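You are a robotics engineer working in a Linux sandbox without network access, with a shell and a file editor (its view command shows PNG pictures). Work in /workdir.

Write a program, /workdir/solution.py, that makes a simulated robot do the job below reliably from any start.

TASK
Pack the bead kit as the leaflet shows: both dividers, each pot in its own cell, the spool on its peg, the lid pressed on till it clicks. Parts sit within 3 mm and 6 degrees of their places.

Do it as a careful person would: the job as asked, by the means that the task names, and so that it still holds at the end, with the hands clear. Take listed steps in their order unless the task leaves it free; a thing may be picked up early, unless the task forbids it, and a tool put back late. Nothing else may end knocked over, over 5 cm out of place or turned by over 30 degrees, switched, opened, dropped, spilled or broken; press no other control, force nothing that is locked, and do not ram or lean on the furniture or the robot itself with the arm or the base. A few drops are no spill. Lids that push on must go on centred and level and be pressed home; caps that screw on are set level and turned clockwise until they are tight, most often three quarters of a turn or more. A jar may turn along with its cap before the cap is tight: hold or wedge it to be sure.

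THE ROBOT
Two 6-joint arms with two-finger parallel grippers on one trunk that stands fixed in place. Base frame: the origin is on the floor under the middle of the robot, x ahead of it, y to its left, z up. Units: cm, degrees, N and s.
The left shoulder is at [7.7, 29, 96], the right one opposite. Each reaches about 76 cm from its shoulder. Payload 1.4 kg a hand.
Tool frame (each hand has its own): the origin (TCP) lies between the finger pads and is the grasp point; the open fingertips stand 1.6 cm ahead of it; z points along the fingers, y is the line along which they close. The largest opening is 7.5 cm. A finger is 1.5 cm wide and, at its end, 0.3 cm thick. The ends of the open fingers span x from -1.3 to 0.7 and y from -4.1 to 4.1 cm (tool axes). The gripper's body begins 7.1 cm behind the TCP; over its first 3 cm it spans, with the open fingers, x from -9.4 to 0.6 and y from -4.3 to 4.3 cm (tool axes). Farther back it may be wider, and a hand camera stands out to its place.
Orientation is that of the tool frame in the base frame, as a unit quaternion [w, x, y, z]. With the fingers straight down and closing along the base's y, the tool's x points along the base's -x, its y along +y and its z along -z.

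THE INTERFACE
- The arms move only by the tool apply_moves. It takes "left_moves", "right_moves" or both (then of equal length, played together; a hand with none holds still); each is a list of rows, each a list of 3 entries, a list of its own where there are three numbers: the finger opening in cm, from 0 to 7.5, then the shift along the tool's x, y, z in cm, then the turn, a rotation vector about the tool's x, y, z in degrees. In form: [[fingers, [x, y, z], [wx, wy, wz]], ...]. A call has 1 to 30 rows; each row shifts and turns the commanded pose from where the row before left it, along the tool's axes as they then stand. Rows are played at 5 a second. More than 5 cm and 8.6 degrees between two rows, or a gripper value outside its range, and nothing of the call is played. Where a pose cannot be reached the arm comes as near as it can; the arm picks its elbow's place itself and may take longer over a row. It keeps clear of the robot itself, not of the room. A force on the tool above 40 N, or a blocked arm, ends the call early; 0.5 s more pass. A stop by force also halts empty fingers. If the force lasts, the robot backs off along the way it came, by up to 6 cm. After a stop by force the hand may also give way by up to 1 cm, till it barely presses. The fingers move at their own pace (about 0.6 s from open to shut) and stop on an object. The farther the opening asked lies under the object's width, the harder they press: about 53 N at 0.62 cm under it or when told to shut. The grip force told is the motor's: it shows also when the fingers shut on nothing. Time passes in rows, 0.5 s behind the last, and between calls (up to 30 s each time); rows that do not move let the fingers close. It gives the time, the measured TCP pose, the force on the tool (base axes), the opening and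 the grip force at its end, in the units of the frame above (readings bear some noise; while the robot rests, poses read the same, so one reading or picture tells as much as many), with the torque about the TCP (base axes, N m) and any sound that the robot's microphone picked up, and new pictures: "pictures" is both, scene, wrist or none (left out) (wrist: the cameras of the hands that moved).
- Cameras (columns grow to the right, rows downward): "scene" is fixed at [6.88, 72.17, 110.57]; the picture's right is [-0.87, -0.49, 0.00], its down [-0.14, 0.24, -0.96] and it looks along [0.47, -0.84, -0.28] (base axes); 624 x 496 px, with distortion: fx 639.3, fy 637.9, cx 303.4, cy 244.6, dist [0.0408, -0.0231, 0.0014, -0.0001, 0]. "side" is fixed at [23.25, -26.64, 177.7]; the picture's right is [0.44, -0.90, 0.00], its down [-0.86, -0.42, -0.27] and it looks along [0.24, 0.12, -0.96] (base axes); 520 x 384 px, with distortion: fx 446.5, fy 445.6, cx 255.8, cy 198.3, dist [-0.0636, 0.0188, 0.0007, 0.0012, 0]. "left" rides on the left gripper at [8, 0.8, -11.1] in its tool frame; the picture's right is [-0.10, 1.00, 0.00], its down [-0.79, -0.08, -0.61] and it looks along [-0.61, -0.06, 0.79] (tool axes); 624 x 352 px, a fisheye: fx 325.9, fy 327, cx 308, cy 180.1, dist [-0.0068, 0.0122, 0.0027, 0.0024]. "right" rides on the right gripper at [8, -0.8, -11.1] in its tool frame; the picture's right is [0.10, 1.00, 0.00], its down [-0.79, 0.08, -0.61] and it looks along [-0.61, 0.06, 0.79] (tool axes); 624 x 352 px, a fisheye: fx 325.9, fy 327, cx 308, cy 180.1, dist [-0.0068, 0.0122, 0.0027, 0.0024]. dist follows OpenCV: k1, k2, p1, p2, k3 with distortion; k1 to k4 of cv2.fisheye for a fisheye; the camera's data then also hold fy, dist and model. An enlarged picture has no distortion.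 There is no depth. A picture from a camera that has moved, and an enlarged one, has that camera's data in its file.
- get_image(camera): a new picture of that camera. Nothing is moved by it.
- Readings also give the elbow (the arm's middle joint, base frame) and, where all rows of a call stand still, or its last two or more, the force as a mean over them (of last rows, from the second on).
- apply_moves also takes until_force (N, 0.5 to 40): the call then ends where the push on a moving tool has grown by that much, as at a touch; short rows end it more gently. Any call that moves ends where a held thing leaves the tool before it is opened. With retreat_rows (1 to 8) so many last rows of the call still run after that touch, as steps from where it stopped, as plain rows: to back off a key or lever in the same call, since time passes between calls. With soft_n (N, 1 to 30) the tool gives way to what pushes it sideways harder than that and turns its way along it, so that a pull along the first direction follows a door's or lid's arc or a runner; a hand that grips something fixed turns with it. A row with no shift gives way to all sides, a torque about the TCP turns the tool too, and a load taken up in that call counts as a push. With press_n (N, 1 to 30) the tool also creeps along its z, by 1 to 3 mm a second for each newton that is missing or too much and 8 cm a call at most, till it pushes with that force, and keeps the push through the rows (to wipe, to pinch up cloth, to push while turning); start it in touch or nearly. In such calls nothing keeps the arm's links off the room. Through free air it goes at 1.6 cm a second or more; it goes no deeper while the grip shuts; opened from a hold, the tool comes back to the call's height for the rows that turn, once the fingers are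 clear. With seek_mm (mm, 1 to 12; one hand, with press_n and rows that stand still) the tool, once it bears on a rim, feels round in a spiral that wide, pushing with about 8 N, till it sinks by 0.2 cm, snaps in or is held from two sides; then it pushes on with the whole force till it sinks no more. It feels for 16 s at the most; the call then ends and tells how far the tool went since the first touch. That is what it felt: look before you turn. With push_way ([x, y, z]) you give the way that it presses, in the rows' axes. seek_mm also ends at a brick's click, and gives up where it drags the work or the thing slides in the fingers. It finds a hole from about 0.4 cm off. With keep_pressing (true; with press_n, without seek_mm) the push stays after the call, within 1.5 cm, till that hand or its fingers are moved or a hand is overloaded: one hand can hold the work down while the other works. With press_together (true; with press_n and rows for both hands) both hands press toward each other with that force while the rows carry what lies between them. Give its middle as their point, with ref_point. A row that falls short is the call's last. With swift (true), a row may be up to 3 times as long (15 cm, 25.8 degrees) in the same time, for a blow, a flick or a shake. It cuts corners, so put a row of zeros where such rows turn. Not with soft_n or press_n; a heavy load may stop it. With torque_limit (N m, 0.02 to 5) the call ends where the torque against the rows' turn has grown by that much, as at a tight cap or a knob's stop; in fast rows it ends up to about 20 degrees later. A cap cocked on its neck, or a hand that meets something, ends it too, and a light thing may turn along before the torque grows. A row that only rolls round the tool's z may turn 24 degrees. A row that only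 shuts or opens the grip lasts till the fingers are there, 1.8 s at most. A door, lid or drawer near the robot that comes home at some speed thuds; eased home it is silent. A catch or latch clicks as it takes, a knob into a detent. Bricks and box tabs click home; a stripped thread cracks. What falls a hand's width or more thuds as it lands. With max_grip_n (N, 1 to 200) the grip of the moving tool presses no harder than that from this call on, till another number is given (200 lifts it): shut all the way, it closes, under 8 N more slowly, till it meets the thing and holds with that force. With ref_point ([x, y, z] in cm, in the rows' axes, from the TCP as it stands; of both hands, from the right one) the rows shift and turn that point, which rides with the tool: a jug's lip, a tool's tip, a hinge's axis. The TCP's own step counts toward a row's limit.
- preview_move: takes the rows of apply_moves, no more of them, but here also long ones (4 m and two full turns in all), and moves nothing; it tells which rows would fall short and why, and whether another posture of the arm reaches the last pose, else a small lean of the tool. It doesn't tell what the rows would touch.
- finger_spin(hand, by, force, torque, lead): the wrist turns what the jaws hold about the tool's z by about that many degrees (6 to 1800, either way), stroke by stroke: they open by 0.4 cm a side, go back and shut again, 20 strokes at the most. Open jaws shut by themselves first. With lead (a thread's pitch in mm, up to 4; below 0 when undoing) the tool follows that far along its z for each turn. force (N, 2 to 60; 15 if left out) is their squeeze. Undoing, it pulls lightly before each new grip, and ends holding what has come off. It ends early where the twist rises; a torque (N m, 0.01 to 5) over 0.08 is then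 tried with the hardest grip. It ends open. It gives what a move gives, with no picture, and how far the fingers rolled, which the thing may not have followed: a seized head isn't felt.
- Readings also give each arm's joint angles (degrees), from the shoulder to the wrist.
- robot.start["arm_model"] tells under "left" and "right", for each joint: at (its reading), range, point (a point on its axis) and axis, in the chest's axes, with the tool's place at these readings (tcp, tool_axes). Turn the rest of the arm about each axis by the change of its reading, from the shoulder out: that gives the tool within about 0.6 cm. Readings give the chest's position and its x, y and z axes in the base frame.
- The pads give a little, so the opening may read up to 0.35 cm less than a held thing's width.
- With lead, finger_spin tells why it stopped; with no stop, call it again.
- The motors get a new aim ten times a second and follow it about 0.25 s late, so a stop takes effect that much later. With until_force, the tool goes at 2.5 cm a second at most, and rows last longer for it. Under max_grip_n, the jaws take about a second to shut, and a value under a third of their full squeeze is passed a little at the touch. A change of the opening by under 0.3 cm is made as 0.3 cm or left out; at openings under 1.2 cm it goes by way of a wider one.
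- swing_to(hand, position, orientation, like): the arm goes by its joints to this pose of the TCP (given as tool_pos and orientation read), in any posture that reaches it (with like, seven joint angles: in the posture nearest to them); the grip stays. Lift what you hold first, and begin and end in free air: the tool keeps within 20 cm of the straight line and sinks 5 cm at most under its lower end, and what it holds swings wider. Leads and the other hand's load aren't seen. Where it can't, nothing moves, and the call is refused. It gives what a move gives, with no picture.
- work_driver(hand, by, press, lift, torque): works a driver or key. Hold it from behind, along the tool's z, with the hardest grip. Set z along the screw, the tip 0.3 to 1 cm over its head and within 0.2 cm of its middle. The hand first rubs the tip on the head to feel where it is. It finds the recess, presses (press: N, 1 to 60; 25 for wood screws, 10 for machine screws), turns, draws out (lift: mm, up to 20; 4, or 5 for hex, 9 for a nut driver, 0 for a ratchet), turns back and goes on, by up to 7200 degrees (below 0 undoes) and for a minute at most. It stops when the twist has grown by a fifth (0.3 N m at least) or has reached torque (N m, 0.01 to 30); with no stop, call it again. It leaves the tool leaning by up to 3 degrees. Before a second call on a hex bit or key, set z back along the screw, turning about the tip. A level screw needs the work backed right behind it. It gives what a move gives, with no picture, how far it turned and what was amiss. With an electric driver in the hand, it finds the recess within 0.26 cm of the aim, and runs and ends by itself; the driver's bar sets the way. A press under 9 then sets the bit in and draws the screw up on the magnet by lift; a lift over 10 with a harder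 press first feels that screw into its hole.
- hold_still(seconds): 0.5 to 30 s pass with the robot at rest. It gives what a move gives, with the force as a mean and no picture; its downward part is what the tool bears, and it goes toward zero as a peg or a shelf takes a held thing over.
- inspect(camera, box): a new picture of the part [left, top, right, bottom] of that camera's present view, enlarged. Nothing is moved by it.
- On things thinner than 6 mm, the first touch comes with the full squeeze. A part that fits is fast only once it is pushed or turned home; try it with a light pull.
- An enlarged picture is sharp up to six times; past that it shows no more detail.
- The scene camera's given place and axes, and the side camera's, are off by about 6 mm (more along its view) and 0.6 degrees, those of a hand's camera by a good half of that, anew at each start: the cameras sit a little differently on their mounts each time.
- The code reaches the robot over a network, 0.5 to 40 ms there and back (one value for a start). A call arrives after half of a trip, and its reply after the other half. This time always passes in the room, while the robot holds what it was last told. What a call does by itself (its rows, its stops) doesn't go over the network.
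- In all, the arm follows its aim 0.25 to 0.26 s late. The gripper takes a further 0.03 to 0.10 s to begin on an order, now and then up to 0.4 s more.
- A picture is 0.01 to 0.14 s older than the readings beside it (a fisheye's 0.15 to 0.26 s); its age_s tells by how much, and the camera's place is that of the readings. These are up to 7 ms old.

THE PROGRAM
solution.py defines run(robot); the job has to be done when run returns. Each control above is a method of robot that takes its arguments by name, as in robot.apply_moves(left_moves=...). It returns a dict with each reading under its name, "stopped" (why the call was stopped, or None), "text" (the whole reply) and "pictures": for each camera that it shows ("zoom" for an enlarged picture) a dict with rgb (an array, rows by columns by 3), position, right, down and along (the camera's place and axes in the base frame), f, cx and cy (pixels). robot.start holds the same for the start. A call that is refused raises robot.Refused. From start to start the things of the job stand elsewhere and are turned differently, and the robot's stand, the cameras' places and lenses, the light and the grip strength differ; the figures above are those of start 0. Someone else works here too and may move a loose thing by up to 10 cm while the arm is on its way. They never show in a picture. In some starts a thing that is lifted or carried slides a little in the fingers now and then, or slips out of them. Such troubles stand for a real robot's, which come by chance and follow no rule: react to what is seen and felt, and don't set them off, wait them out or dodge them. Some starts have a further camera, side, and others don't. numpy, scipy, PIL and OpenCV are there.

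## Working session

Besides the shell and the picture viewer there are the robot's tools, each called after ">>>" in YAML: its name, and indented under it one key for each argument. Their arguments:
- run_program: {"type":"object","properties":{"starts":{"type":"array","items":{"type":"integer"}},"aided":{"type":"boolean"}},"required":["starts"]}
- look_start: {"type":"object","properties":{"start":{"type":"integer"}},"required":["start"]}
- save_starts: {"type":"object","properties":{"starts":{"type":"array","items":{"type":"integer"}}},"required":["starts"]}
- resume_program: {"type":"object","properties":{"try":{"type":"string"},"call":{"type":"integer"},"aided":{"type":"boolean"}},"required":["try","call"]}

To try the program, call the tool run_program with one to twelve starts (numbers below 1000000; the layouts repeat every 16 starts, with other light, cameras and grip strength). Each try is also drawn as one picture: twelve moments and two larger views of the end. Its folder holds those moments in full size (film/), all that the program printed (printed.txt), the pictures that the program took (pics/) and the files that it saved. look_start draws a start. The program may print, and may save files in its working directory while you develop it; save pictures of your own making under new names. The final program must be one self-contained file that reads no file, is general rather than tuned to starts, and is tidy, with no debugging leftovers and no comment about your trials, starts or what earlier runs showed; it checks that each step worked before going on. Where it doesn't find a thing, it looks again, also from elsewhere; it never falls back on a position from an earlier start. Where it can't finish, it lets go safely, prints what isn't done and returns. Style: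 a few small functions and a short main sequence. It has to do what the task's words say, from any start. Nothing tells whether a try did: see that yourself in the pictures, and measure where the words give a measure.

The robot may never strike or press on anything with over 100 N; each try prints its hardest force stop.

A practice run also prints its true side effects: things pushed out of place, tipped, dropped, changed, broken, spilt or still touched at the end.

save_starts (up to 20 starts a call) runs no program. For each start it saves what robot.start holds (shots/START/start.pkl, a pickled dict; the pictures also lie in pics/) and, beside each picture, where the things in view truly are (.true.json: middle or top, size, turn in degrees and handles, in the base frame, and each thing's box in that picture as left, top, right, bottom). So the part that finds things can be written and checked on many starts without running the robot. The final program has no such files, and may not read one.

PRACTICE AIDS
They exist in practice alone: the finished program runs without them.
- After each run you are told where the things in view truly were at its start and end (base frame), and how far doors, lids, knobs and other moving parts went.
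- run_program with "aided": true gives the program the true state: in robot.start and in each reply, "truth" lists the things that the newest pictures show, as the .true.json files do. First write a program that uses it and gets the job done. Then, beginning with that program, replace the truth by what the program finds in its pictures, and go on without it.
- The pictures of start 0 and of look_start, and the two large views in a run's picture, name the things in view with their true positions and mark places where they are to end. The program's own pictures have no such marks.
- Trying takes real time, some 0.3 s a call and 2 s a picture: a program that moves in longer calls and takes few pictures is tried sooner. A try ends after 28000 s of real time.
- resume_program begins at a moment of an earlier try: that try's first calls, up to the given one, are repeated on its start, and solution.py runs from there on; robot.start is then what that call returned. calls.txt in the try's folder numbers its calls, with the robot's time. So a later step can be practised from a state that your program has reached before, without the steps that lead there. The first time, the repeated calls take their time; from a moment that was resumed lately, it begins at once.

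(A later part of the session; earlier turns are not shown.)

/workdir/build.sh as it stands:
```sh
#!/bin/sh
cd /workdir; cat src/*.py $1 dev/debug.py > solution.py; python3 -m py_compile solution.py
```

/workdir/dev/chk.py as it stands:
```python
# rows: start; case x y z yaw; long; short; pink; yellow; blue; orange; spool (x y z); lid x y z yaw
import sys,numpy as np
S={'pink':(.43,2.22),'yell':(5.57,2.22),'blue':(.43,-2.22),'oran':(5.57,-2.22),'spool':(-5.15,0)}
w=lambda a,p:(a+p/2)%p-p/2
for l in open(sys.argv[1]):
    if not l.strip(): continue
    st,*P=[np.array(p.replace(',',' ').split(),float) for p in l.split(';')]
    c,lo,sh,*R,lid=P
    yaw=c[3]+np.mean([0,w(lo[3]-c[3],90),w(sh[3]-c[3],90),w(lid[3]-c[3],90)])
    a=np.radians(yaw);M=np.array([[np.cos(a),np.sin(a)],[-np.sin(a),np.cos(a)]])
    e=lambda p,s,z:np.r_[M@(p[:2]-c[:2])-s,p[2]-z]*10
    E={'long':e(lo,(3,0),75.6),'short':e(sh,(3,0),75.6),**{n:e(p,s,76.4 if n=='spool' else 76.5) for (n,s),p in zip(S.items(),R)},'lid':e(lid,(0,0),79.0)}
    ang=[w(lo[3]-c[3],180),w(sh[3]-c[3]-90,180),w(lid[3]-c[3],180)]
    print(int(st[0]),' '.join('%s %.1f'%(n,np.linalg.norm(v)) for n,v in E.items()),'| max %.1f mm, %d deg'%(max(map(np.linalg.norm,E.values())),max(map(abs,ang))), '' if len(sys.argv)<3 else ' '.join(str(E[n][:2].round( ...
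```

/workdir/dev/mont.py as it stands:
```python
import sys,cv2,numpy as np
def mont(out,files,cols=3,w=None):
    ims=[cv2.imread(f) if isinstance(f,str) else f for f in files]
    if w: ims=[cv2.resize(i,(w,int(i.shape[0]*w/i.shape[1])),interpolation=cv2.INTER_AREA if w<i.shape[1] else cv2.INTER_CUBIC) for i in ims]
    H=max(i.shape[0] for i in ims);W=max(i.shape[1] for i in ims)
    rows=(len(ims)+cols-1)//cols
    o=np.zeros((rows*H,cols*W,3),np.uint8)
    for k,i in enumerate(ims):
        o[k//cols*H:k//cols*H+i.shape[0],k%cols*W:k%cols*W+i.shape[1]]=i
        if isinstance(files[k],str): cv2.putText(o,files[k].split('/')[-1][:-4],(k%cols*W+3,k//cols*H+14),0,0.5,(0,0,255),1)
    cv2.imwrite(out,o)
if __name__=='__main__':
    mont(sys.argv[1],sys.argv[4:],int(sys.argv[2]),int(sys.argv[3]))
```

>>> run_program:
  starts: [3012,3013,3014,3015,3016,3017,3018,3019,3020,3021,3022,3023]

```text
start 3012: the program ran to its end; ended at 1075 s after 638 calls; force stops 0; side effects: none; picture: runs/041_start3012/film.png
truly, at the start (base frame, cm): purple bead case middle [37.9, 5.5, 75.5], turned 140.0 degrees; long divider middle [36.7, 33.5, 75.8], turned -90.0 degrees; short divider middle [41.7, 33.5, 75.8], turned -90.0 degrees; pink bead pot middle [49.0, -24.5, 76.1], turned 25.0 degrees; yellow bead pot middle [56.0, 14.2, 76.1], turned -85.0 degrees; blue bead pot middle [52.1, 6.8, 76.1], turned -29.0 degrees; orange bead pot middle [56.8, -12.6, 76.1], turned 47.0 degrees; elastic cord spool middle [53.4, -4.8, 76.0], turned 8.0 degrees; clear case lid middle [52.2, 32.5, 76.7], turned 91.0 degrees
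truly, at the end (base frame, cm): purple bead case middle [38.9, -1.5, 75.5], turned -140.0 degrees; long divider middle [36.6, -3.5, 75.6], turned -140.0 degrees; short divider middle [36.6, -3.5, 75.6], turned 130.0 degrees; pink bead pot middle [40.0, -3.3, 76.5], turned 36.0 degrees; yellow bead pot middle [36.1, -6.8, 76.5], turned -120.0 degrees; blue bead pot middle [37.1, -0.1, 76.5], turned -48.0 degrees; orange bead pot middle [33.3, -3.4, 76.5], turned 133.0 degrees; elastic cord spool middle [42.7, 1.9, 76.4], turned 18.0 degrees; clear case lid middle [38.9, -1.5, 79.0], turned 41.0 degrees
pack: the long divider could not be picked up
pack: the long divider could not be picked up
pack: the long divider could not be picked up
pack: the long divider could not be picked up
pack: the long divider could not be picked up
The kit is packed and closed.

start 3013: the program ran to its end; ended at 1002 s after 601 calls; force stops 0; side effects: none; picture: runs/041_start3013/film.png
truly, at the start (base frame, cm): purple bead case middle [49.6, 4.3, 75.5], turned -15.0 degrees; long divider middle [46.7, 33.5, 75.8], turned -90.0 degrees; short divider middle [51.7, 33.5, 75.8], turned -90.0 degrees; pink bead pot middle [50.6, -19.9, 76.1], turned 101.0 degrees; yellow bead pot middle [56.0, -29.3, 76.1], turned 41.0 degrees; blue bead pot middle [48.9, -10.3, 76.1], turned -66.0 degrees; orange bead pot middle [70.3, 13.7, 76.1], turned 39.0 degrees; elastic cord spool middle [61.8, -10.4, 76.0], turned -160.0 degrees; clear case lid middle [69.7, 40.5, 76.7], turned 73.0 degrees; gift box middle [50.2, 65.5, 76.0], turned -90.0 degrees
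truly, at the end (base frame, cm): purple bead case middle [44.8, 2.7, 75.5], turned 58.0 degrees; long divider middle [46.4, 5.2, 75.6], turned 58.0 degrees; short divider middle [46.4, 5.3, 75.6], turned 148.0 degrees; pink bead pot middle [43.1, 4.2, 76.5], turned 128.0 degrees; yellow bead pot middle [45.9, 8.7, 76.5], turned 83.0 degrees; blue bead pot middle [47.0, 2.0, 76.5], turned -79.0 degrees; orange bead pot middle [49.7, 6.2, 76.5], turned 22.0 degrees; elastic cord spool middle [42.1, -1.5, 76.4], turned -93.0 degrees; clear case lid middle [44.8, 2.7, 79.0], turned 58.0 degrees
The kit is packed and closed.

start 3014: the program ran to its end; ended at 1018 s after 603 calls; force stops 0; side effects: none; picture: runs/041_start3014/film.png
truly, at the start (base frame, cm): purple bead case middle [53.2, 6.4, 75.5], turned 173.0 degrees; long divider middle [46.7, 28.5, 75.8], turned -90.0 degrees; short divider middle [51.7, 28.5, 75.8], turned -90.0 degrees; pink bead pot middle [71.5, 14.2, 76.1], turned -37.0 degrees; yellow bead pot middle [40.4, -11.7, 76.1], turned 43.0 degrees; blue bead pot middle [39.9, 2.8, 76.1], turned 112.0 degrees; orange bead pot middle [54.6, -17.4, 76.1], turned -3.0 degrees; elastic cord spool middle [49.9, -4.6, 76.0], turned -70.0 degrees; clear case lid middle [64.6, 36.5, 76.7], turned -118.0 degrees
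truly, at the end (base frame, cm): purple bead case middle [44.7, 1.9, 75.5], turned 57.0 degrees; long divider middle [46.2, 4.4, 75.6], turned 57.0 degrees; short divider middle [46.3, 4.4, 75.6], turned 148.0 degrees; pink bead pot middle [43.0, 3.4, 76.5], turned -100.0 degrees; yellow bead pot middle [45.8, 7.8, 76.5], turned 54.0 degrees; blue bead pot middle [46.8, 1.0, 76.5], turned 48.0 degrees; orange bead pot middle [49.5, 5.4, 76.5], turned 28.0 degrees; elastic cord spool middle [41.9, -2.4, 76.4], turned 16.0 degrees; clear case lid middle [44.7, 1.9, 79.0], turned -122.0 degrees
The kit is packed and closed.

start 3015: the program ran to its end; ended at 810 s after 478 calls; force stops 0; side effects: none; picture: runs/041_start3015/film.png
truly, at the start (base frame, cm): purple bead case middle [56.8, 2.7, 75.5], turned -110.0 degrees; long divider middle [36.7, 23.5, 75.8], turned -90.0 degrees; short divider middle [41.7, 23.5, 75.8], turned -90.0 degrees; pink bead pot middle [32.7, 12.6, 76.1], turned 117.0 degrees; yellow bead pot middle [35.3, -10.3, 76.1], turned 58.0 degrees; blue bead pot middle [41.4, -29.2, 76.1], turned 112.0 degrees; orange bead pot middle [44.9, -14.1, 76.1], turned -65.0 degrees; elastic cord spool middle [40.6, -39.9, 76.0], turned 59.0 degrees; clear case lid middle [59.4, 23.4, 76.7], turned 84.0 degrees
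truly, at the end (base frame, cm): purple bead case middle [35.8, 3.9, 75.5], turned -135.0 degrees; long divider middle [33.7, 1.8, 75.6], turned 45.0 degrees; short divider middle [33.6, 1.8, 75.6], turned -45.0 degrees; pink bead pot middle [36.9, 2.1, 76.5], turned 103.0 degrees; yellow bead pot middle [33.3, -1.5, 76.5], turned 42.0 degrees; blue bead pot middle [33.8, 5.2, 76.5], turned -143.0 degrees; orange bead pot middle [30.3, 1.5, 76.5], turned -6.0 degrees; elastic cord spool middle [39.3, 7.5, 76.4], turned 121.0 degrees; clear case lid middle [35.8, 3.9, 79.0], turned 45.0 degrees; gift box middle [40.2, 55.5, 76.0], turned -90.0 degrees
The kit is packed and closed.

start 3016: the program ran to its end; ended at 949 s after 577 calls; force stops 0; side effects: none; picture: runs/041_start3016/film.png
truly, at the start (base frame, cm): purple bead case middle [40.8, 17.5, 75.5], turned 123.0 degrees; long divider middle [41.7, 33.5, 75.8], turned -90.0 degrees; short divider middle [46.7, 33.5, 75.8], turned -90.0 degrees; pink bead pot middle [39.3, -24.3, 76.1], turned 101.0 degrees; yellow bead pot middle [40.5, -14.7, 76.1], turned -149.0 degrees; blue bead pot middle [55.9, -2.8, 76.1], turned 134.0 degrees; orange bead pot middle [46.7, 2.5, 76.1], turned 36.0 degrees; elastic cord spool middle [59.7, -16.7, 76.0], turned -50.0 degrees; clear case lid middle [61.3, 13.5, 76.7], turned -111.0 degrees; gift box middle [45.2, 65.5, 76.0], turned -90.0 degrees
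truly, at the end (base frame, cm): purple bead case middle [40.3, 2.1, 75.5], turned 56.0 degrees; long divider middle [42.0, 4.7, 75.6], turned 56.0 degrees; short divider middle [42.0, 4.6, 75.6], turned 146.0 degrees; pink bead pot middle [38.6, 3.7, 76.5], turned 97.0 degrees; yellow bead pot middle [41.4, 7.9, 76.5], turned -124.0 degrees; blue bead pot middle [42.3, 1.1, 76.5], turned 161.0 degrees; orange bead pot middle [45.2, 5.4, 76.5], turned 4.0 degrees; elastic cord spool middle [37.4, -2.2, 76.4], turned -28.0 degrees; clear case lid middle [40.3, 2.1, 79.0], turned -123.0 degrees
The kit is packed and closed.

start 3017: the program ran to its end; ended at 1023 s after 590 calls; force stops 0; side effects: none; picture: runs/041_start3017/film.png
truly, at the start (base frame, cm): purple bead case middle [45.4, 15.3, 75.5], turned -168.0 degrees; long divider middle [41.7, 33.5, 75.8], turned -90.0 degrees; short divider middle [46.7, 33.5, 75.8], turned -90.0 degrees; pink bead pot middle [56.8, -1.6, 76.1], turned -72.0 degrees; yellow bead pot middle [47.2, 4.0, 76.1], turned -64.0 degrees; blue bead pot middle [65.2, -8.7, 76.1], turned -141.0 degrees; orange bead pot middle [42.4, -4.6, 76.1], turned -83.0 degrees; elastic cord spool middle [60.3, 11.9, 76.0], turned 174.0 degrees; clear case lid middle [62.2, 28.6, 76.7], turned 93.0 degrees
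truly, at the end (base frame, cm): purple bead case middle [40.1, 2.1, 75.5], turned 56.0 degrees; long divider middle [41.8, 4.6, 75.6], turned 56.0 degrees; short divider middle [41.8, 4.5, 75.6], turned 145.0 degrees; pink bead pot middle [38.4, 3.7, 76.5], turned -45.0 degrees; yellow bead pot middle [41.4, 8.1, 76.5], turned -68.0 degrees; blue bead pot middle [42.1, 1.1, 76.5], turned -97.0 degrees; orange bead pot middle [45.1, 5.5, 76.5], turned -87.0 degrees; elastic cord spool middle [37.2, -2.2, 76.4], turned 146.0 degrees; clear case lid middle [40.1, 2.1, 79.0], turned 56.0 degrees
The kit is packed and closed.

start 3018: the program ran to its end; ended at 909 s after 531 calls; force stops 0; side effects: none; picture: runs/041_start3018/film.png
truly, at the start (base frame, cm): purple bead case middle [62.8, 6.5, 75.5], turned 73.0 degrees; long divider middle [41.7, 23.5, 75.8], turned -90.0 degrees; short divider middle [46.7, 23.5, 75.8], turned -90.0 degrees; pink bead pot middle [52.4, -16.8, 76.1], turned -94.0 degrees; yellow bead pot middle [35.7, -19.1, 76.1], turned -1.0 degrees; blue bead pot middle [47.4, -24.3, 76.1], turned -17.0 degrees; orange bead pot middle [38.2, -2.1, 76.1], turned 6.0 degrees; elastic cord spool middle [50.7, 3.9, 76.0], turned 21.0 degrees; clear case lid middle [61.9, 30.8, 76.7], turned 5.0 degrees; gift box middle [45.2, 55.5, 76.0], turned -90.0 degrees
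truly, at the end (base frame, cm): purple bead case middle [40.8, 1.9, 75.5], turned 54.0 degrees; long divider middle [42.6, 4.3, 75.6], turned -127.0 degrees; short divider middle [42.6, 4.3, 75.6], turned -36.0 degrees; pink bead pot middle [39.2, 3.5, 76.5], turned -56.0 degrees; yellow bead pot middle [42.4, 7.6, 76.5], turned 7.0 degrees; blue bead pot middle [42.7, 0.8, 76.5], turned 52.0 degrees; orange bead pot middle [45.9, 5.0, 76.5], turned -50.0 degrees; elastic cord spool middle [37.7, -2.3, 76.4], turned 14.0 degrees; clear case lid middle [40.8, 1.9, 79.0], turned 53.0 degrees; gift box middle [45.2, 55.5, 76.0], turned -90.0 degrees
The kit is packed and closed.

start 3019: the program ran to its end; ended at 1103 s after 722 calls; force stops 0; side effects: none; picture: runs/041_start3019/film.png
truly, at the start (base frame, cm): purple bead case middle [38.9, -3.5, 75.5], turned -172.0 degrees; long divider middle [36.7, 28.5, 75.8], turned -90.0 degrees; short divider middle [41.7, 28.5, 75.8], turned -90.0 degrees; pink bead pot middle [35.7, 9.2, 76.1], turned -143.0 degrees; yellow bead pot middle [46.8, -18.9, 76.1], turned 164.0 degrees; blue bead pot middle [60.3, -6.0, 76.1], turned -97.0 degrees; orange bead pot middle [30.3, -28.2, 76.1], turned 92.0 degrees; elastic cord spool middle [59.2, -24.2, 76.0], turned 113.0 degrees; clear case lid middle [55.4, 18.7, 76.7], turned 68.0 degrees
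truly, at the end (base frame, cm): purple bead case middle [41.4, -5.7, 75.5], turned -149.0 degrees; long divider middle [38.9, -7.2, 75.6], turned 31.0 degrees; short divider middle [38.9, -7.3, 75.6], turned -59.0 degrees; pink bead pot middle [42.1, -7.8, 76.5], turned 158.0 degrees; yellow bead pot middle [37.8, -10.5, 76.5], turned 176.0 degrees; blue bead pot middle [39.8, -4.0, 76.5], turned -80.0 degrees; orange bead pot middle [35.5, -6.7, 76.5], turned 169.0 degrees; elastic cord spool middle [45.8, -3.0, 76.4], turned 144.0 degrees; clear case lid middle [41.4, -5.7, 79.0], turned -149.0 degrees; gift box middle [40.2, 60.5, 76.0], turned -90.0 degrees
The kit is packed and closed.

start 3020: the program ran to its end; ended at 896 s after 516 calls; force stops 0; side effects: none; picture: runs/041_start3020/film.png
truly, at the start (base frame, cm): purple bead case middle [52.4, -3.2, 75.5], turned -23.0 degrees; long divider middle [41.7, 28.5, 75.8], turned -90.0 degrees; short divider middle [46.7, 28.5, 75.8], turned -90.0 degrees; pink bead pot middle [36.2, 3.3, 76.1], turned -41.0 degrees; yellow bead pot middle [55.7, -27.2, 76.1], turned 116.0 degrees; blue bead pot middle [38.1, -20.7, 76.1], turned 137.0 degrees; orange bead pot middle [47.4, -18.9, 76.1], turned -47.0 degrees; elastic cord spool middle [45.4, 10.4, 76.0], turned -39.0 degrees; clear case lid middle [62.7, 35.3, 76.7], turned 90.0 degrees; gift box middle [45.2, 60.5, 76.0], turned -90.0 degrees
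truly, at the end (base frame, cm): purple bead case middle [40.3, 0.1, 75.5], turned 53.0 degrees; long divider middle [42.0, 2.5, 75.6], turned -127.0 degrees; short divider middle [42.0, 2.5, 75.6], turned -37.0 degrees; pink bead pot middle [38.8, 1.8, 76.5], turned -48.0 degrees; yellow bead pot middle [41.9, 6.0, 76.5], turned 154.0 degrees; blue bead pot middle [42.3, -0.9, 76.5], turned 131.0 degrees; orange bead pot middle [45.5, 3.3, 76.5], turned -52.0 degrees; elastic cord spool middle [37.2, -3.9, 76.4], turned -36.0 degrees; clear case lid middle [40.3, 0.1, 79.0], turned 53.0 degrees; gift box middle [45.2, 60.5, 76.0], turned -90.0 degrees
The kit is packed and closed.

start 3021: the program ran to its end; ended at 850 s after 501 calls; force stops 0; side effects: none; picture: runs/041_start3021/film.png
truly, at the start (base frame, cm): purple bead case middle [35.4, -2.7, 75.5], turned -179.0 degrees; long divider middle [36.7, 28.5, 75.8], turned -90.0 degrees; short divider middle [41.7, 28.5, 75.8], turned -90.0 degrees; pink bead pot middle [31.8, -25.4, 76.1], turned -16.0 degrees; yellow bead pot middle [41.8, -15.0, 76.1], turned 137.0 degrees; blue bead pot middle [61.0, 12.2, 76.1], turned 130.0 degrees; orange bead pot middle [34.2, -14.4, 76.1], turned -57.0 degrees; elastic cord spool middle [57.2, -20.6, 76.0], turned -174.0 degrees; clear case lid middle [54.0, 30.0, 76.7], turned 119.0 degrees
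truly, at the end (base frame, cm): purple bead case middle [37.2, -0.1, 75.5], turned -139.0 degrees; long divider middle [35.0, -2.1, 75.6], turned 41.0 degrees; short divider middle [35.0, -2.1, 75.6], turned -49.0 degrees; pink bead pot middle [38.3, -2.1, 76.5], turned 10.0 degrees; yellow bead pot middle [34.5, -5.4, 76.5], turned 147.0 degrees; blue bead pot middle [35.3, 1.4, 76.5], turned 52.0 degrees; orange bead pot middle [31.6, -2.0, 76.5], turned -1.0 degrees; elastic cord spool middle [41.1, 3.4, 76.4], turned -148.0 degrees; clear case lid middle [37.2, -0.1, 79.0], turned -139.0 degrees; gift box middle [40.2, 60.5, 76.0], turned -90.0 degrees
The kit is packed and closed.

start 3022: the program ran to its end; ended at 977 s after 553 calls; force stops 0; side effects: none; picture: runs/041_start3022/film.png
truly, at the start (base frame, cm): purple bead case middle [48.6, 4.5, 75.5], turned -90.0 degrees; long divider middle [46.7, 23.5, 75.8], turned -90.0 degrees; short divider middle [51.7, 23.5, 75.8], turned -90.0 degrees; pink bead pot middle [46.9, -19.1, 76.1], turned 151.0 degrees; yellow bead pot middle [49.5, -33.1, 76.1], turned -75.0 degrees; blue bead pot middle [67.6, -30.9, 76.1], turned 177.0 degrees; orange bead pot middle [51.5, -11.7, 76.1], turned -54.0 degrees; elastic cord spool middle [67.4, 1.4, 76.0], turned 95.0 degrees; clear case lid middle [65.6, 29.4, 76.7], turned -58.0 degrees; gift box middle [50.2, 55.5, 76.0], turned -90.0 degrees
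truly, at the end (base frame, cm): purple bead case middle [44.5, 1.5, 75.5], turned 59.0 degrees; long divider middle [46.1, 4.1, 75.6], turned -121.0 degrees; short divider middle [46.0, 4.1, 75.6], turned -31.0 degrees; pink bead pot middle [42.7, 2.9, 76.5], turned 180.0 degrees; yellow bead pot middle [45.4, 7.3, 76.5], turned -31.0 degrees; blue bead pot middle [46.4, 0.6, 76.5], turned -138.0 degrees; orange bead pot middle [49.1, 5.0, 76.5], turned -24.0 degrees; elastic cord spool middle [41.8, -2.9, 76.4], turned 138.0 degrees; clear case lid middle [44.5, 1.5, 79.0], turned 59.0 degrees; gift box middle [50.2, 55.5, 76.0], turned -90.0 degrees
The kit is packed and closed.

start 3023: the program ran to its end; ended at 983 s after 584 calls; force stops 0; side effects: none; picture: runs/041_start3023/film.png
truly, at the start (base frame, cm): purple bead case middle [47.4, 4.6, 75.5], turned 130.0 degrees; long divider middle [46.7, 28.5, 75.8], turned -90.0 degrees; short divider middle [51.7, 28.5, 75.8], turned -90.0 degrees; pink bead pot middle [64.3, 7.5, 76.1], turned 131.0 degrees; yellow bead pot middle [47.0, -32.2, 76.1], turned 101.0 degrees; blue bead pot middle [41.6, -25.7, 76.1], turned 101.0 degrees; orange bead pot middle [70.8, -4.5, 76.1], turned 35.0 degrees; elastic cord spool middle [53.9, -20.1, 76.0], turned -30.0 degrees; clear case lid middle [63.3, 37.6, 76.7], turned 102.0 degrees
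truly, at the end (base frame, cm): purple bead case middle [44.0, 1.9, 75.5], turned 58.0 degrees; long divider middle [45.6, 4.5, 75.6], turned -122.0 degrees; short divider middle [45.6, 4.5, 75.6], turned 148.0 degrees; pink bead pot middle [42.3, 3.4, 76.5], turned 129.0 degrees; yellow bead pot middle [45.0, 7.8, 76.5], turned 143.0 degrees; blue bead pot middle [46.1, 1.0, 76.5], turned 113.0 degrees; orange bead pot middle [48.8, 5.3, 76.5], turned 64.0 degrees; elastic cord spool middle [41.2, -2.4, 76.4], turned -2.0 degrees; clear case lid middle [44.0, 1.9, 79.0], turned 58.0 degrees
The kit is packed and closed.
```

```bash
cd /workdir && cat > dev/e041.txt <<'E'
3012; 38.9 -1.5 75.5 -140; 36.6 -3.5 75.6 -140; 36.6 -3.5 75.6 130; 40.0 -3.3 76.5; 36.1 -6.8 76.5; 37.1 -0.1 76.5; 33.3 -3.4 76.5; 42.7 1.9 76.4; 38.9 -1.5 79.0 41
3013; 44.8 2.7 75.5 58; 46.4 5.2 75.6 58; 46.4 5.3 75.6 148; 43.1 4.2 76.5; 45.9 8.7 76.5; 47.0 2.0 76.5; 49.7 6.2 76.5; 42.1 -1.5 76.4; 44.8 2.7 79.0 58
3014; 44.7 1.9 75.5 57; 46.2 4.4 75.6 57; 46.3 4.4 75.6 148; 43.0 3.4 76.5; 45.8 7.8 76.5; 46.8 1.0 76.5; 49.5 5.4 76.5; 41.9 -2.4 76.4; 44.7 1.9 79.0 -122
3015; 35.8 3.9 75.5 -135; 33.7 1.8 75.6 45; 33.6 1.8 75.6 -45; 36.9 2.1 76.5; 33.3 -1.5 76.5; 33.8 5.2 76.5; 30.3 1.5 76.5; 39.3 7.5 76.4; 35.8 3.9 79.0 45
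3016; 40.3 2.1 75.5 56; 42.0 4.7 75.6 56; 42.0 4.6 75.6 146; 38.6 3.7 76.5; 41.4 7.9 76.5; 42.3 1.1 76.5; 45.2 5.4 76.5; 37.4 -2.2 76.4; 40.3 2.1 79.0 -123
3017; 40.1 2.1 75.5 56; 41.8 4.6 75.6 56; 41.8 4.5 75.6 145; 38.4 3.7 76.5; 41.4 8.1 76.5; 42.1 1.1 76.5; 45.1 5.5 76.5; 37.2 -2.2 76.4; 40.1 2.1 79.0 56
3018; 40.8 1.9 75.5 54; 42.6 4.3 75.6 -127; 42.6 4.3 75.6 -36; 39.2 3.5 76.5; 42.4 7.6 76.5; 42.7 0.8 76.5; 45.9 5.0 76.5; 37.7 -2.3 76.4; 40.8 1.9 79.0 53
3019; 41.4 -5.7 75.5 -149; 38.9 -7.2 75.6 31; 38.9 -7.3 75.6 -59; 42.1 -7.8 76.5; 37.8 -10.5 76.5; 39.8 -4.0 76.5; 35.5 -6.7 76.5; 45.8 -3.0 76.4; 41.4 -5.7 79.0 -149
3020; 40.3 0.1 75.5 53; 42.0 2.5 75.6 -127; 42.0 2.5 75.6 -37; 38.8 1.8 76.5; 41.9 6.0 76.5; 42.3 -0.9 76.5; 45.5 3.3 76.5; 37.2 -3.9 76.4; 40.3 0.1 79.0 53
3021; 37.2 -0.1 75.5 -139; 35.0 -2.1 75.6 41; 35.0 -2.1 75.6 -49; 38.3 -2.1 76.5; 34.5 -5.4 76.5; 35.3 1.4 76.5; 31.6 -2.0 76.5; 41.1 3.4 76.4; 37.2 -0.1 79.0 -139
3022; 44.5 1.5 75.5 59; 46.1 4.1 75.6 -121; 46.0 4.1 75.6 -31; 42.7 2.9 76.5; 45.4 7.3 76.5; 46.4 0.6 76.5; 49.1 5.0 76.5; 41.8 -2.9 76.4; 44.5 1.5 79.0 59
3023; 44.0 1.9 75.5 58; 45.6 4.5 75.6 -122; 45.6 4.5 75.6 148; 42.3 3.4 76.5; 45.0 7.8 76.5; 46.1 1.0 76.5; 48.8 5.3 76.5; 41.2 -2.4 76.4; 44.0 1.9 79.0 58
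E
python3 dev/chk.py dev/e041.txt; ls runs/041_start3012/pics/*.png | xargs -n1 basename | head -110 | tr '\n' ' '; cat dev/debug.py; cat dev/lg.sh; cat dev/lib.py
```

```text
3012 long 0.6 short 0.6 pink 1.7 yell 0.2 blue 0.4 oran 0.9 spool 1.5 lid 0.0 | max 1.7 mm, 1 deg 
3013 long 0.5 short 0.6 pink 0.6 yell 1.0 blue 1.4 oran 0.8 spool 1.7 lid 0.0 | max 1.7 mm, 0 deg 
3014 long 1.2 short 0.3 pink 0.8 yell 0.2 blue 0.7 oran 0.7 spool 0.5 lid 0.0 | max 1.2 mm, 1 deg 
3015 long 0.3 short 0.8 pink 1.8 yell 1.7 blue 1.3 oran 0.3 spool 1.5 lid 0.0 | max 1.8 mm, 0 deg 
3016 long 1.1 short 0.3 pink 0.9 yell 1.6 blue 1.5 oran 1.1 spool 0.4 lid 0.0 | max 1.6 mm, 1 deg 
3017 long 0.2 short 0.8 pink 1.1 yell 1.5 blue 1.3 oran 0.5 spool 0.4 lid 0.0 | max 1.5 mm, 1 deg 
3018 long 0.2 short 0.2 pink 1.0 yell 1.2 blue 1.9 oran 0.6 spool 0.7 lid 0.0 | max 1.9 mm, 1 deg 
3019 long 0.8 short 0.9 pink 0.8 yell 0.4 blue 0.9 oran 0.4 spool 0.5 lid 0.0 | max 0.9 mm, 0 deg 
3020 long 1.1 short 1.1 pink 0.2 yell 1.2 blue 0.3 oran 1.2 spool 1.1 lid 0.0 | max 1.2 mm, 0 deg 
3021 long 0.7 short 0.7 pink 0.5 yell 0.6 blue 1.6 oran 1.0 spool 1.2 lid 0.0 | max 1.6 mm, 0 deg 
3022 long 0.6 short 0.5 pink 1.6 yell 1.3 blue 2.6 oran 2.2 spool 0.5 lid 0.0 | max 2.6 mm, 0 deg 
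3023 long 0.6 short 0.6 pink 0.6 yell 0.7 blue 0.9 oran 1.5 spool 1.0 lid 0.0 | max 1.5 mm, 0 deg 
000_left.png 000_right.png 000_scene.png 000_side.png 008_left.png 010_left.png 013_left.png 018_right.png 020_right.png 023_right.png 029_left.png 031_zoom.png 038_right.png 040_zoom.png 046_left.png 047_zoom.png 051_left.png 052_zoom.png 056_left.png 057_zoom.png 059_left.png 060_zoom.png 066_right.png 067_zoom.png 071_right.png 072_zoom.png 075_right.png 076_zoom.png 080_right.png 081_zoom.png 085_left.png 087_left.png 089_left.png 093_right.png 096_right.png 098_right.png 102_left.png 103_zoom.png 107_left.png 108_zoom.png 112_left.png 113_zoom.png 115_left.png 116_zoom.png 121_right.png 122_zoom.png 125_right.png 126_zoom.png 129_right.png 130_zoom.png 133_right.png 134_zoom.png 140_left.png 142_left.png 145_left.png 148_right.png 151_right.png 153_right.png 156_zoom.png 183_left.png 185_left.png 187_left.png 191_right.png 193_right.png 195_right.png 201_left.png 203_left.png 205_left.png 208_right.png 211_right.png 213_right.png 218_left.png 221_left.png 223_left.png 226_right.png 228_right.png 230_right.png 236_left.png 238_left.png 240_left.png 244_right.png 246_right.png 248_right.png 254_zoom.png 255_left.png 259_zoom.png 270_zoom.png 271_zoom.png 276_zoom.png 277_zoom.png 280_zoom.png 281_zoom.png 283_zoom.png 284_zoom.png 286_zoom.png 287_zoom.png 289_zoom.png 290_zoom.png 299_zoom.png 300_zoom.png 304_zoom.png 326_zoom.png 337_zoom.png 338_zoom.png 343_zoom.png 344_zoom.png 346_zoom.png 347_zoom.png 349_zoom.png 350_zoom.png 

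# ================================================================ DEBUG
import pickle, os, traceback
np.set_printoptions(precision=2, suppress=True, linewidth=220, floatmode='fixed', sign=' ')
_D = dict(plays=[], fits=[], views=[], calls=[], t=0, truth={}, out=None, snaps={})
_NAMES = {'purple bead case': 'case', 'pink bead pot': 'pink pot', 'yellow bead pot': 'yellow pot', 'blue bead pot': 'blue pot', 'orange bead pot': 'orange pot', 'elastic cord spool': 'spool', 'clear case lid': 'lid', 'long divider': 'long divider', 'short divider': 'short divider'}


def note(*a):
    if _D['out']:
        print('%4.0f c%d v%d' % (_D['t'], len(_D['calls']), len(_D['views']) - 1), *['%.2f' % x if isinstance(x, (float, np.floating)) else x for x in a], file=_D['out'], flush=True)


class _Spy:
    def __init__(s, robot):
        s.r = robot; s.start = robot.start; s.Refused = robot.Refused

    def __getattr__(s, name):
        def call(**k):
            r = getattr(s.r, name)(**k)
            _D['t'] = r.get('time', _D['t'])
            for t in r.get('truth') or []:
                if t['name'] in _NAMES: _D['truth'][_NAMES[t['name']]] = t
            _D['calls'].append((name, k, {a: b for a, b in r.items() if a != 'pictures'}))
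            if name == 'apply_moves':
                extra = [l for l in r['text'].split('\n') if not l.startswith(('time', 'left_', 'right_', 'chest', 'truth', 'stops so far')) and 'joints allow' not in l]
                if r['stopped'] or extra: note('!!', str(r['stopped'])[:110], str(extra)[:200])
            return r
        return call


_View_init, _refine, _run = View.__init__, refine, run


def _view(self, picture, camera, gains):
    _View_init(self, picture, camera, gains)
    self.number = len(_D['views'])
    p = dict(picture); p['rgb'] = cv2.imencode('.png', picture['rgb'])[1]
    _D['views'].append(dict(pic=p, camera=camera, gains=gains, truth=dict(_D['truth']), t=_D['t'], call=len(_D['calls'])))


def refine(views, thing, guess, *a, **k):
    r = _refine(views, thing, guess, *a, **k)
    for view in views:
        _D['fits'].append(dict(view=view.number, views=[v.number for v in views], camera=view.camera, name=thing.name, guess=guess, args=a, kw=k, T=r[0], support=r[1]))
    return r


_play = Arm.play


def _played(self, aims, **k):
    q, aim = self.q, self.aim
    try:
        _play(self, aims, **k)
    finally:
        _D['plays'].append(dict(side=self.side, q0=q, aim0=aim, aims=np.array(aims), q=self.q, sag=self.sag.copy(), offset=self.offset.copy(), call=len(_D['calls']), by=traceback.extract_stack()[-2].name))


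def offness(T, thing):
    return min((six(inv(S) @ T) for S in ([thing.seat] if thing.round else thing.turned(thing.seat))), key=lambda v: abs(v[5]))


def _things(bench):
    return {t.name: t for t in (bench.case, *bench.dividers, *bench.pots, bench.spool, bench.lid, bench.rack, bench.clutter)}


def _snap(bench, label, *args):
    hands = [{k: v.name if isinstance(v, Thing) else v for k, v in h.__dict__.items() if k not in ('robot', 'lens', 'reply')} for h in bench.hands]
    for h, d in zip(bench.hands, hands):
        d['lens'] = {k: v for k, v in h.lens.items() if k != 'rgb'}; d['shape'] = h.lens['rgb'].shape
    state = dict(hands=hands, fallen=[n for n, t in _things(bench).items() if t.fallen], things={n: (t.pose, t.foot) for n, t in _things(bench).items()}, packed=[t.name for t in bench.packed],
                 rest={k: v for k, v in bench.__dict__.items() if k in ('table', 'corner', 'variation')},
                 sightings=[[(h.side, q, T) for h, q, T in s] for s in bench.sightings], args=[a.side if isinstance(a, Hand) else a.name if isinstance(a, Thing) else a for a in args])
    _D['snaps'][len(_D['calls'])] = (label, pickle.dumps(state))
    note('SNAP', label)


def _restore(robot, blob):
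    state, bench = pickle.loads(blob), Bench.__new__(Bench)
    bench.case, bench.dividers, bench.pots, bench.spool, bench.lid = make_kit()
    bench.rack, bench.clutter = Thing('rack', (16, 10, 1.2)), Thing('clutter', (60, 40, 5))
    things, bench.hands = _things(bench), []
    for d in state['hands']:
        h = Hand.__new__(Hand); h.__dict__.update(d); h.robot = robot; h.lens['rgb'] = np.zeros(d['shape'], np.uint8); h.held = things.get(h.held); h.reply = robot.start
        bench.hands.append(h)
    sides = {h.side: h for h in bench.hands}
    for n, (T, foot) in state['things'].items(): things[n].pose, things[n].foot = T, foot
    for n in state.get('fallen', []): things[n].fallen = True
    bench.packed = [things[n] for n in state['packed']]; bench.__dict__.update(state['rest'])
    if 'front' in state['rest']: y = bench.rack.pose[1, 3]; bench.corner = np.array([bench.front, y - 70]); bench.clutter.pose = pose(bench.front + 30, y + 42.5, 74)
    bench.sightings = [[(sides[s], q, T) for s, q, T in l] for l in state['sightings']]
    return bench, [{**sides, **things}.get(a, a) if isinstance(a, str) else a for a in state['args']]


def _snapped(name):
    f = globals().get(name)
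    def g(bench, *args):
        _snap(bench, name + ' ' + ' '.join(a.name for a in args if isinstance(a, Thing)), *args)
        return f(bench, *args)
    if f: globals()[name] = g


for _n in ('pack', 'set_in', 'slot_in', 'put_on', 'recover_divider'): _snapped(_n)


def run(robot):
    View.__init__, Arm.play = _view, _played
    _D['out'] = open('out.txt', 'w')
    try:
        _run(_Spy(robot))
    except SystemExit:
        pass
    except Exception:
        note(traceback.format_exc()); print(traceback.format_exc()[-300:])
    finally:
        note('end'); _D['out'] = None
        pickle.dump(_D, open('log.pkl', 'wb'))
#!/bin/sh
# lg.sh run [grep -v pattern]
grep -v -E "^ +(File|~|\^)|^    |^Traceback|^$" /workdir/runs/$1/out.txt | sed -E 's/ +/ /g; s/\[ /[/g' | cut -c1-${W:-170}
import sys,glob,json,pickle,time,os;sys.path.insert(0,'/workdir/dev')
for f in sorted(glob.glob('/workdir/src/*.py')): exec(compile(open(f).read(),f,'exec'))
from mont import mont
np.set_printoptions(precision=2,suppress=True,linewidth=200,floatmode='fixed',sign=' ')
PAL=np.uint8([[120,120,120],[0,0,0],[200,60,150],[255,255,255],[0,200,0],[130,130,0],[180,100,255],[0,255,255],[255,120,0],[0,120,255]])
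def campose(p):
    T=np.eye(4);T[:3,:3]=cv2.Rodrigues(cv2.Rodrigues(np.array([p['right'],p['down'],p['along']]).T)[0])[0];T[:3,3]=p['position'];return T
def bgr(v): return np.clip(v.rgb[:,:,::-1],0,255).astype(np.uint8).copy()
PAL=np.uint8([[120,120,120],[0,0,0],[70,110,140],[200,60,150],[255,255,255],[0,200,0],[130,130,0],[180,100,255],[0,255,255],[255,120,0],[0,120,255]])
NAMES={'purple bead case':'case','pink bead pot':'pink pot','yellow bead pot':'yellow pot','blue bead pot':'blue pot','orange bead pot':'orange pot','elastic cord spool':'spool','clear case lid':'lid','long divider':'long divider','short divider':'short divider'}
def truths(l): return {NAMES[t['name']]:pose(*t['centre'][:2],t['foot_top_z'][0],rz=t['yaw']) for t in l if t['name'] in NAMES}
def layout(s): return truths(sum((json.load(open(f))['things'] for f in glob.glob(f'/workdir/shots/{s%16}/pics/*.true.json')),[]))
def kit():
    c,d,p,s,l=make_kit();return {t.name:t for t in [c,*d,*p,s,l]}
def draw(v,thing,T,im=None,col=(0,0,255)):
    im=bgr(v) if im is None else im
    for *c,pts in thing.shapes:
        X,N=outline(v,T,pts)
        for a in v.pixels(place(T,X)):
            if np.abs(a).max()<3000: cv2.circle(im,tuple(np.round(a*8).astype(int).tolist()),6,col,-1,cv2.LINE_AA,3)
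    return im
def note(*a): print(*['%.2f' % x if isinstance(x, (float, np.floating)) else x for x in a])
def load(run):
    return pickle.load(open(glob.glob(f'/workdir/runs/*{run}/log.pkl')[-1],'rb'))
def view(D,i):
    d=D['views'][i];p=dict(d['pic']);p['rgb']=cv2.imdecode(p['rgb'],1);v=View(p,d['camera'],d['gains']);v.number=i;return v
def show(D,i,cls=False):
    v=view(D,i);im=paint(v) if cls else bgr(v);K=kit();best={}
    for f in D['fits']:
        if f['view']==i and f['support']>=best.get(f['name'],f)['support']: best[f['name']]=f
    for f in best.values(): v.camera=f.get('camera',v.camera);draw(v,K[f['name']],f['T'],im)
    cv2.putText(im,'v%d '%i+' '.join('%s %.2f'%(f['name'][:5],f['support']) for f in best.values()),(5,im.shape[0]-10),0,.9,(0,255,255),2);return im
def reading(D,i):
    "last reply with joint readings before view i, and the side of the view"
    k=D['views'][i]['call'];side=D['calls'][k-1][1]['camera']
    while 'left_joint angles' not in D['calls'][k-1][2]: k-=1
    return D['calls'][k-1][2],side

def paint(v):
    im=np.zeros(v.rgb.shape,np.uint8)
    for bit,c in((SEEN,(120,120,120)),(WOOD,(70,110,140)),(PURPLE,(200,60,150)),(PALE,(255,255,255)),(GREEN,(0,200,0)),(TEAL,(130,130,0)),(PINK,(180,100,255)),(YELLOW,(0,255,255)),(BLUE,(255,120,0)),(ORANGE,(0,120,255))): im[v.colours&bit>0]=c
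    im[v.colours&(PALE|PURPLE)==PALE|PURPLE]=(255,190,230)
    return im
def drawfit(v,thing,T,im):
    for a,b,corners in thing.shapes:
        P,N=outline(v,T,corners);px=v.pixels(place(T,P));o=find_edges(v,px,N,4,a,b)
        vis=v.shows(px[:,None]+N[:,None]*[[-2],[4]],a|b).all(1)
        for p,d,k in zip(px,o,vis):
            col=(0,255,0) if abs(d)<1.3 else (0,255,255) if np.isfinite(d) else (0,0,255) if k else (255,0,0)
            if np.abs(p).max()<3000: cv2.circle(im,tuple(np.round(p*8).astype(int).tolist()),9,col,-1,cv2.LINE_AA,3)
    return im
def sheet(ims,w=470):
    H=max(i.shape[0]*w//i.shape[1] for i in ims);ims=[cv2.resize(i,(w,i.shape[0]*w//i.shape[1]),interpolation=cv2.INTER_AREA if i.shape[1]>w else cv2.INTER_CUBIC) for i in ims]
    mont('/workdir/dev/a.png',[cv2.copyMakeBorder(i,0,H-i.shape[0],0,0,0) for i in ims],min(len(ims),max(1,1900//w)),w)
def label(im,t): cv2.putText(im,t,(5,im.shape[0]-10),0,.9,(0,255,255),2);return imxargs: basename: terminated by signal 13
```

View /workdir/runs/041_start3012/film.png

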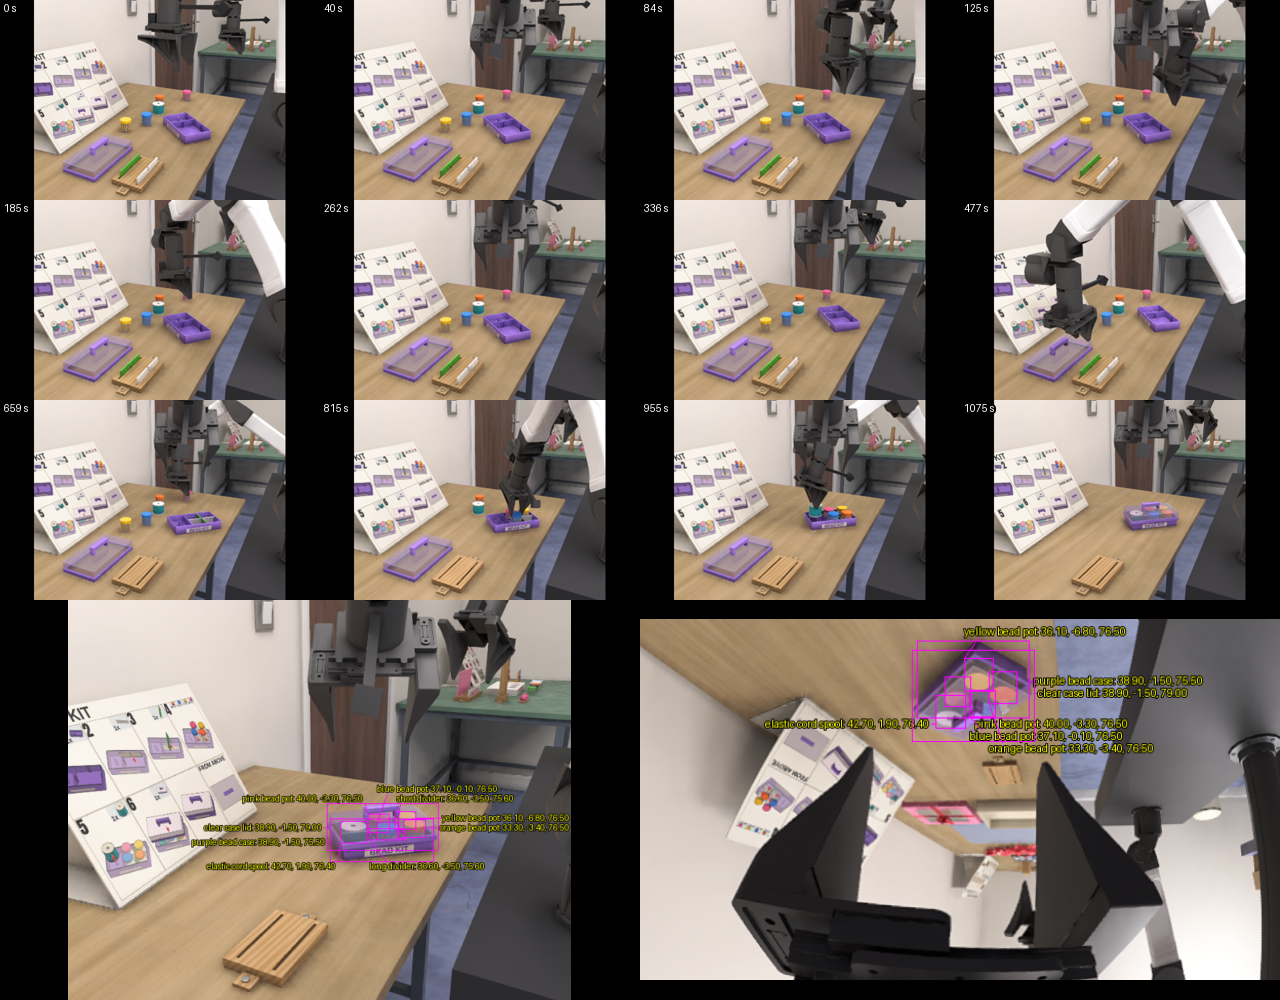

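```bash
cd /workdir && ./build.sh
```

```text
(no output)
```

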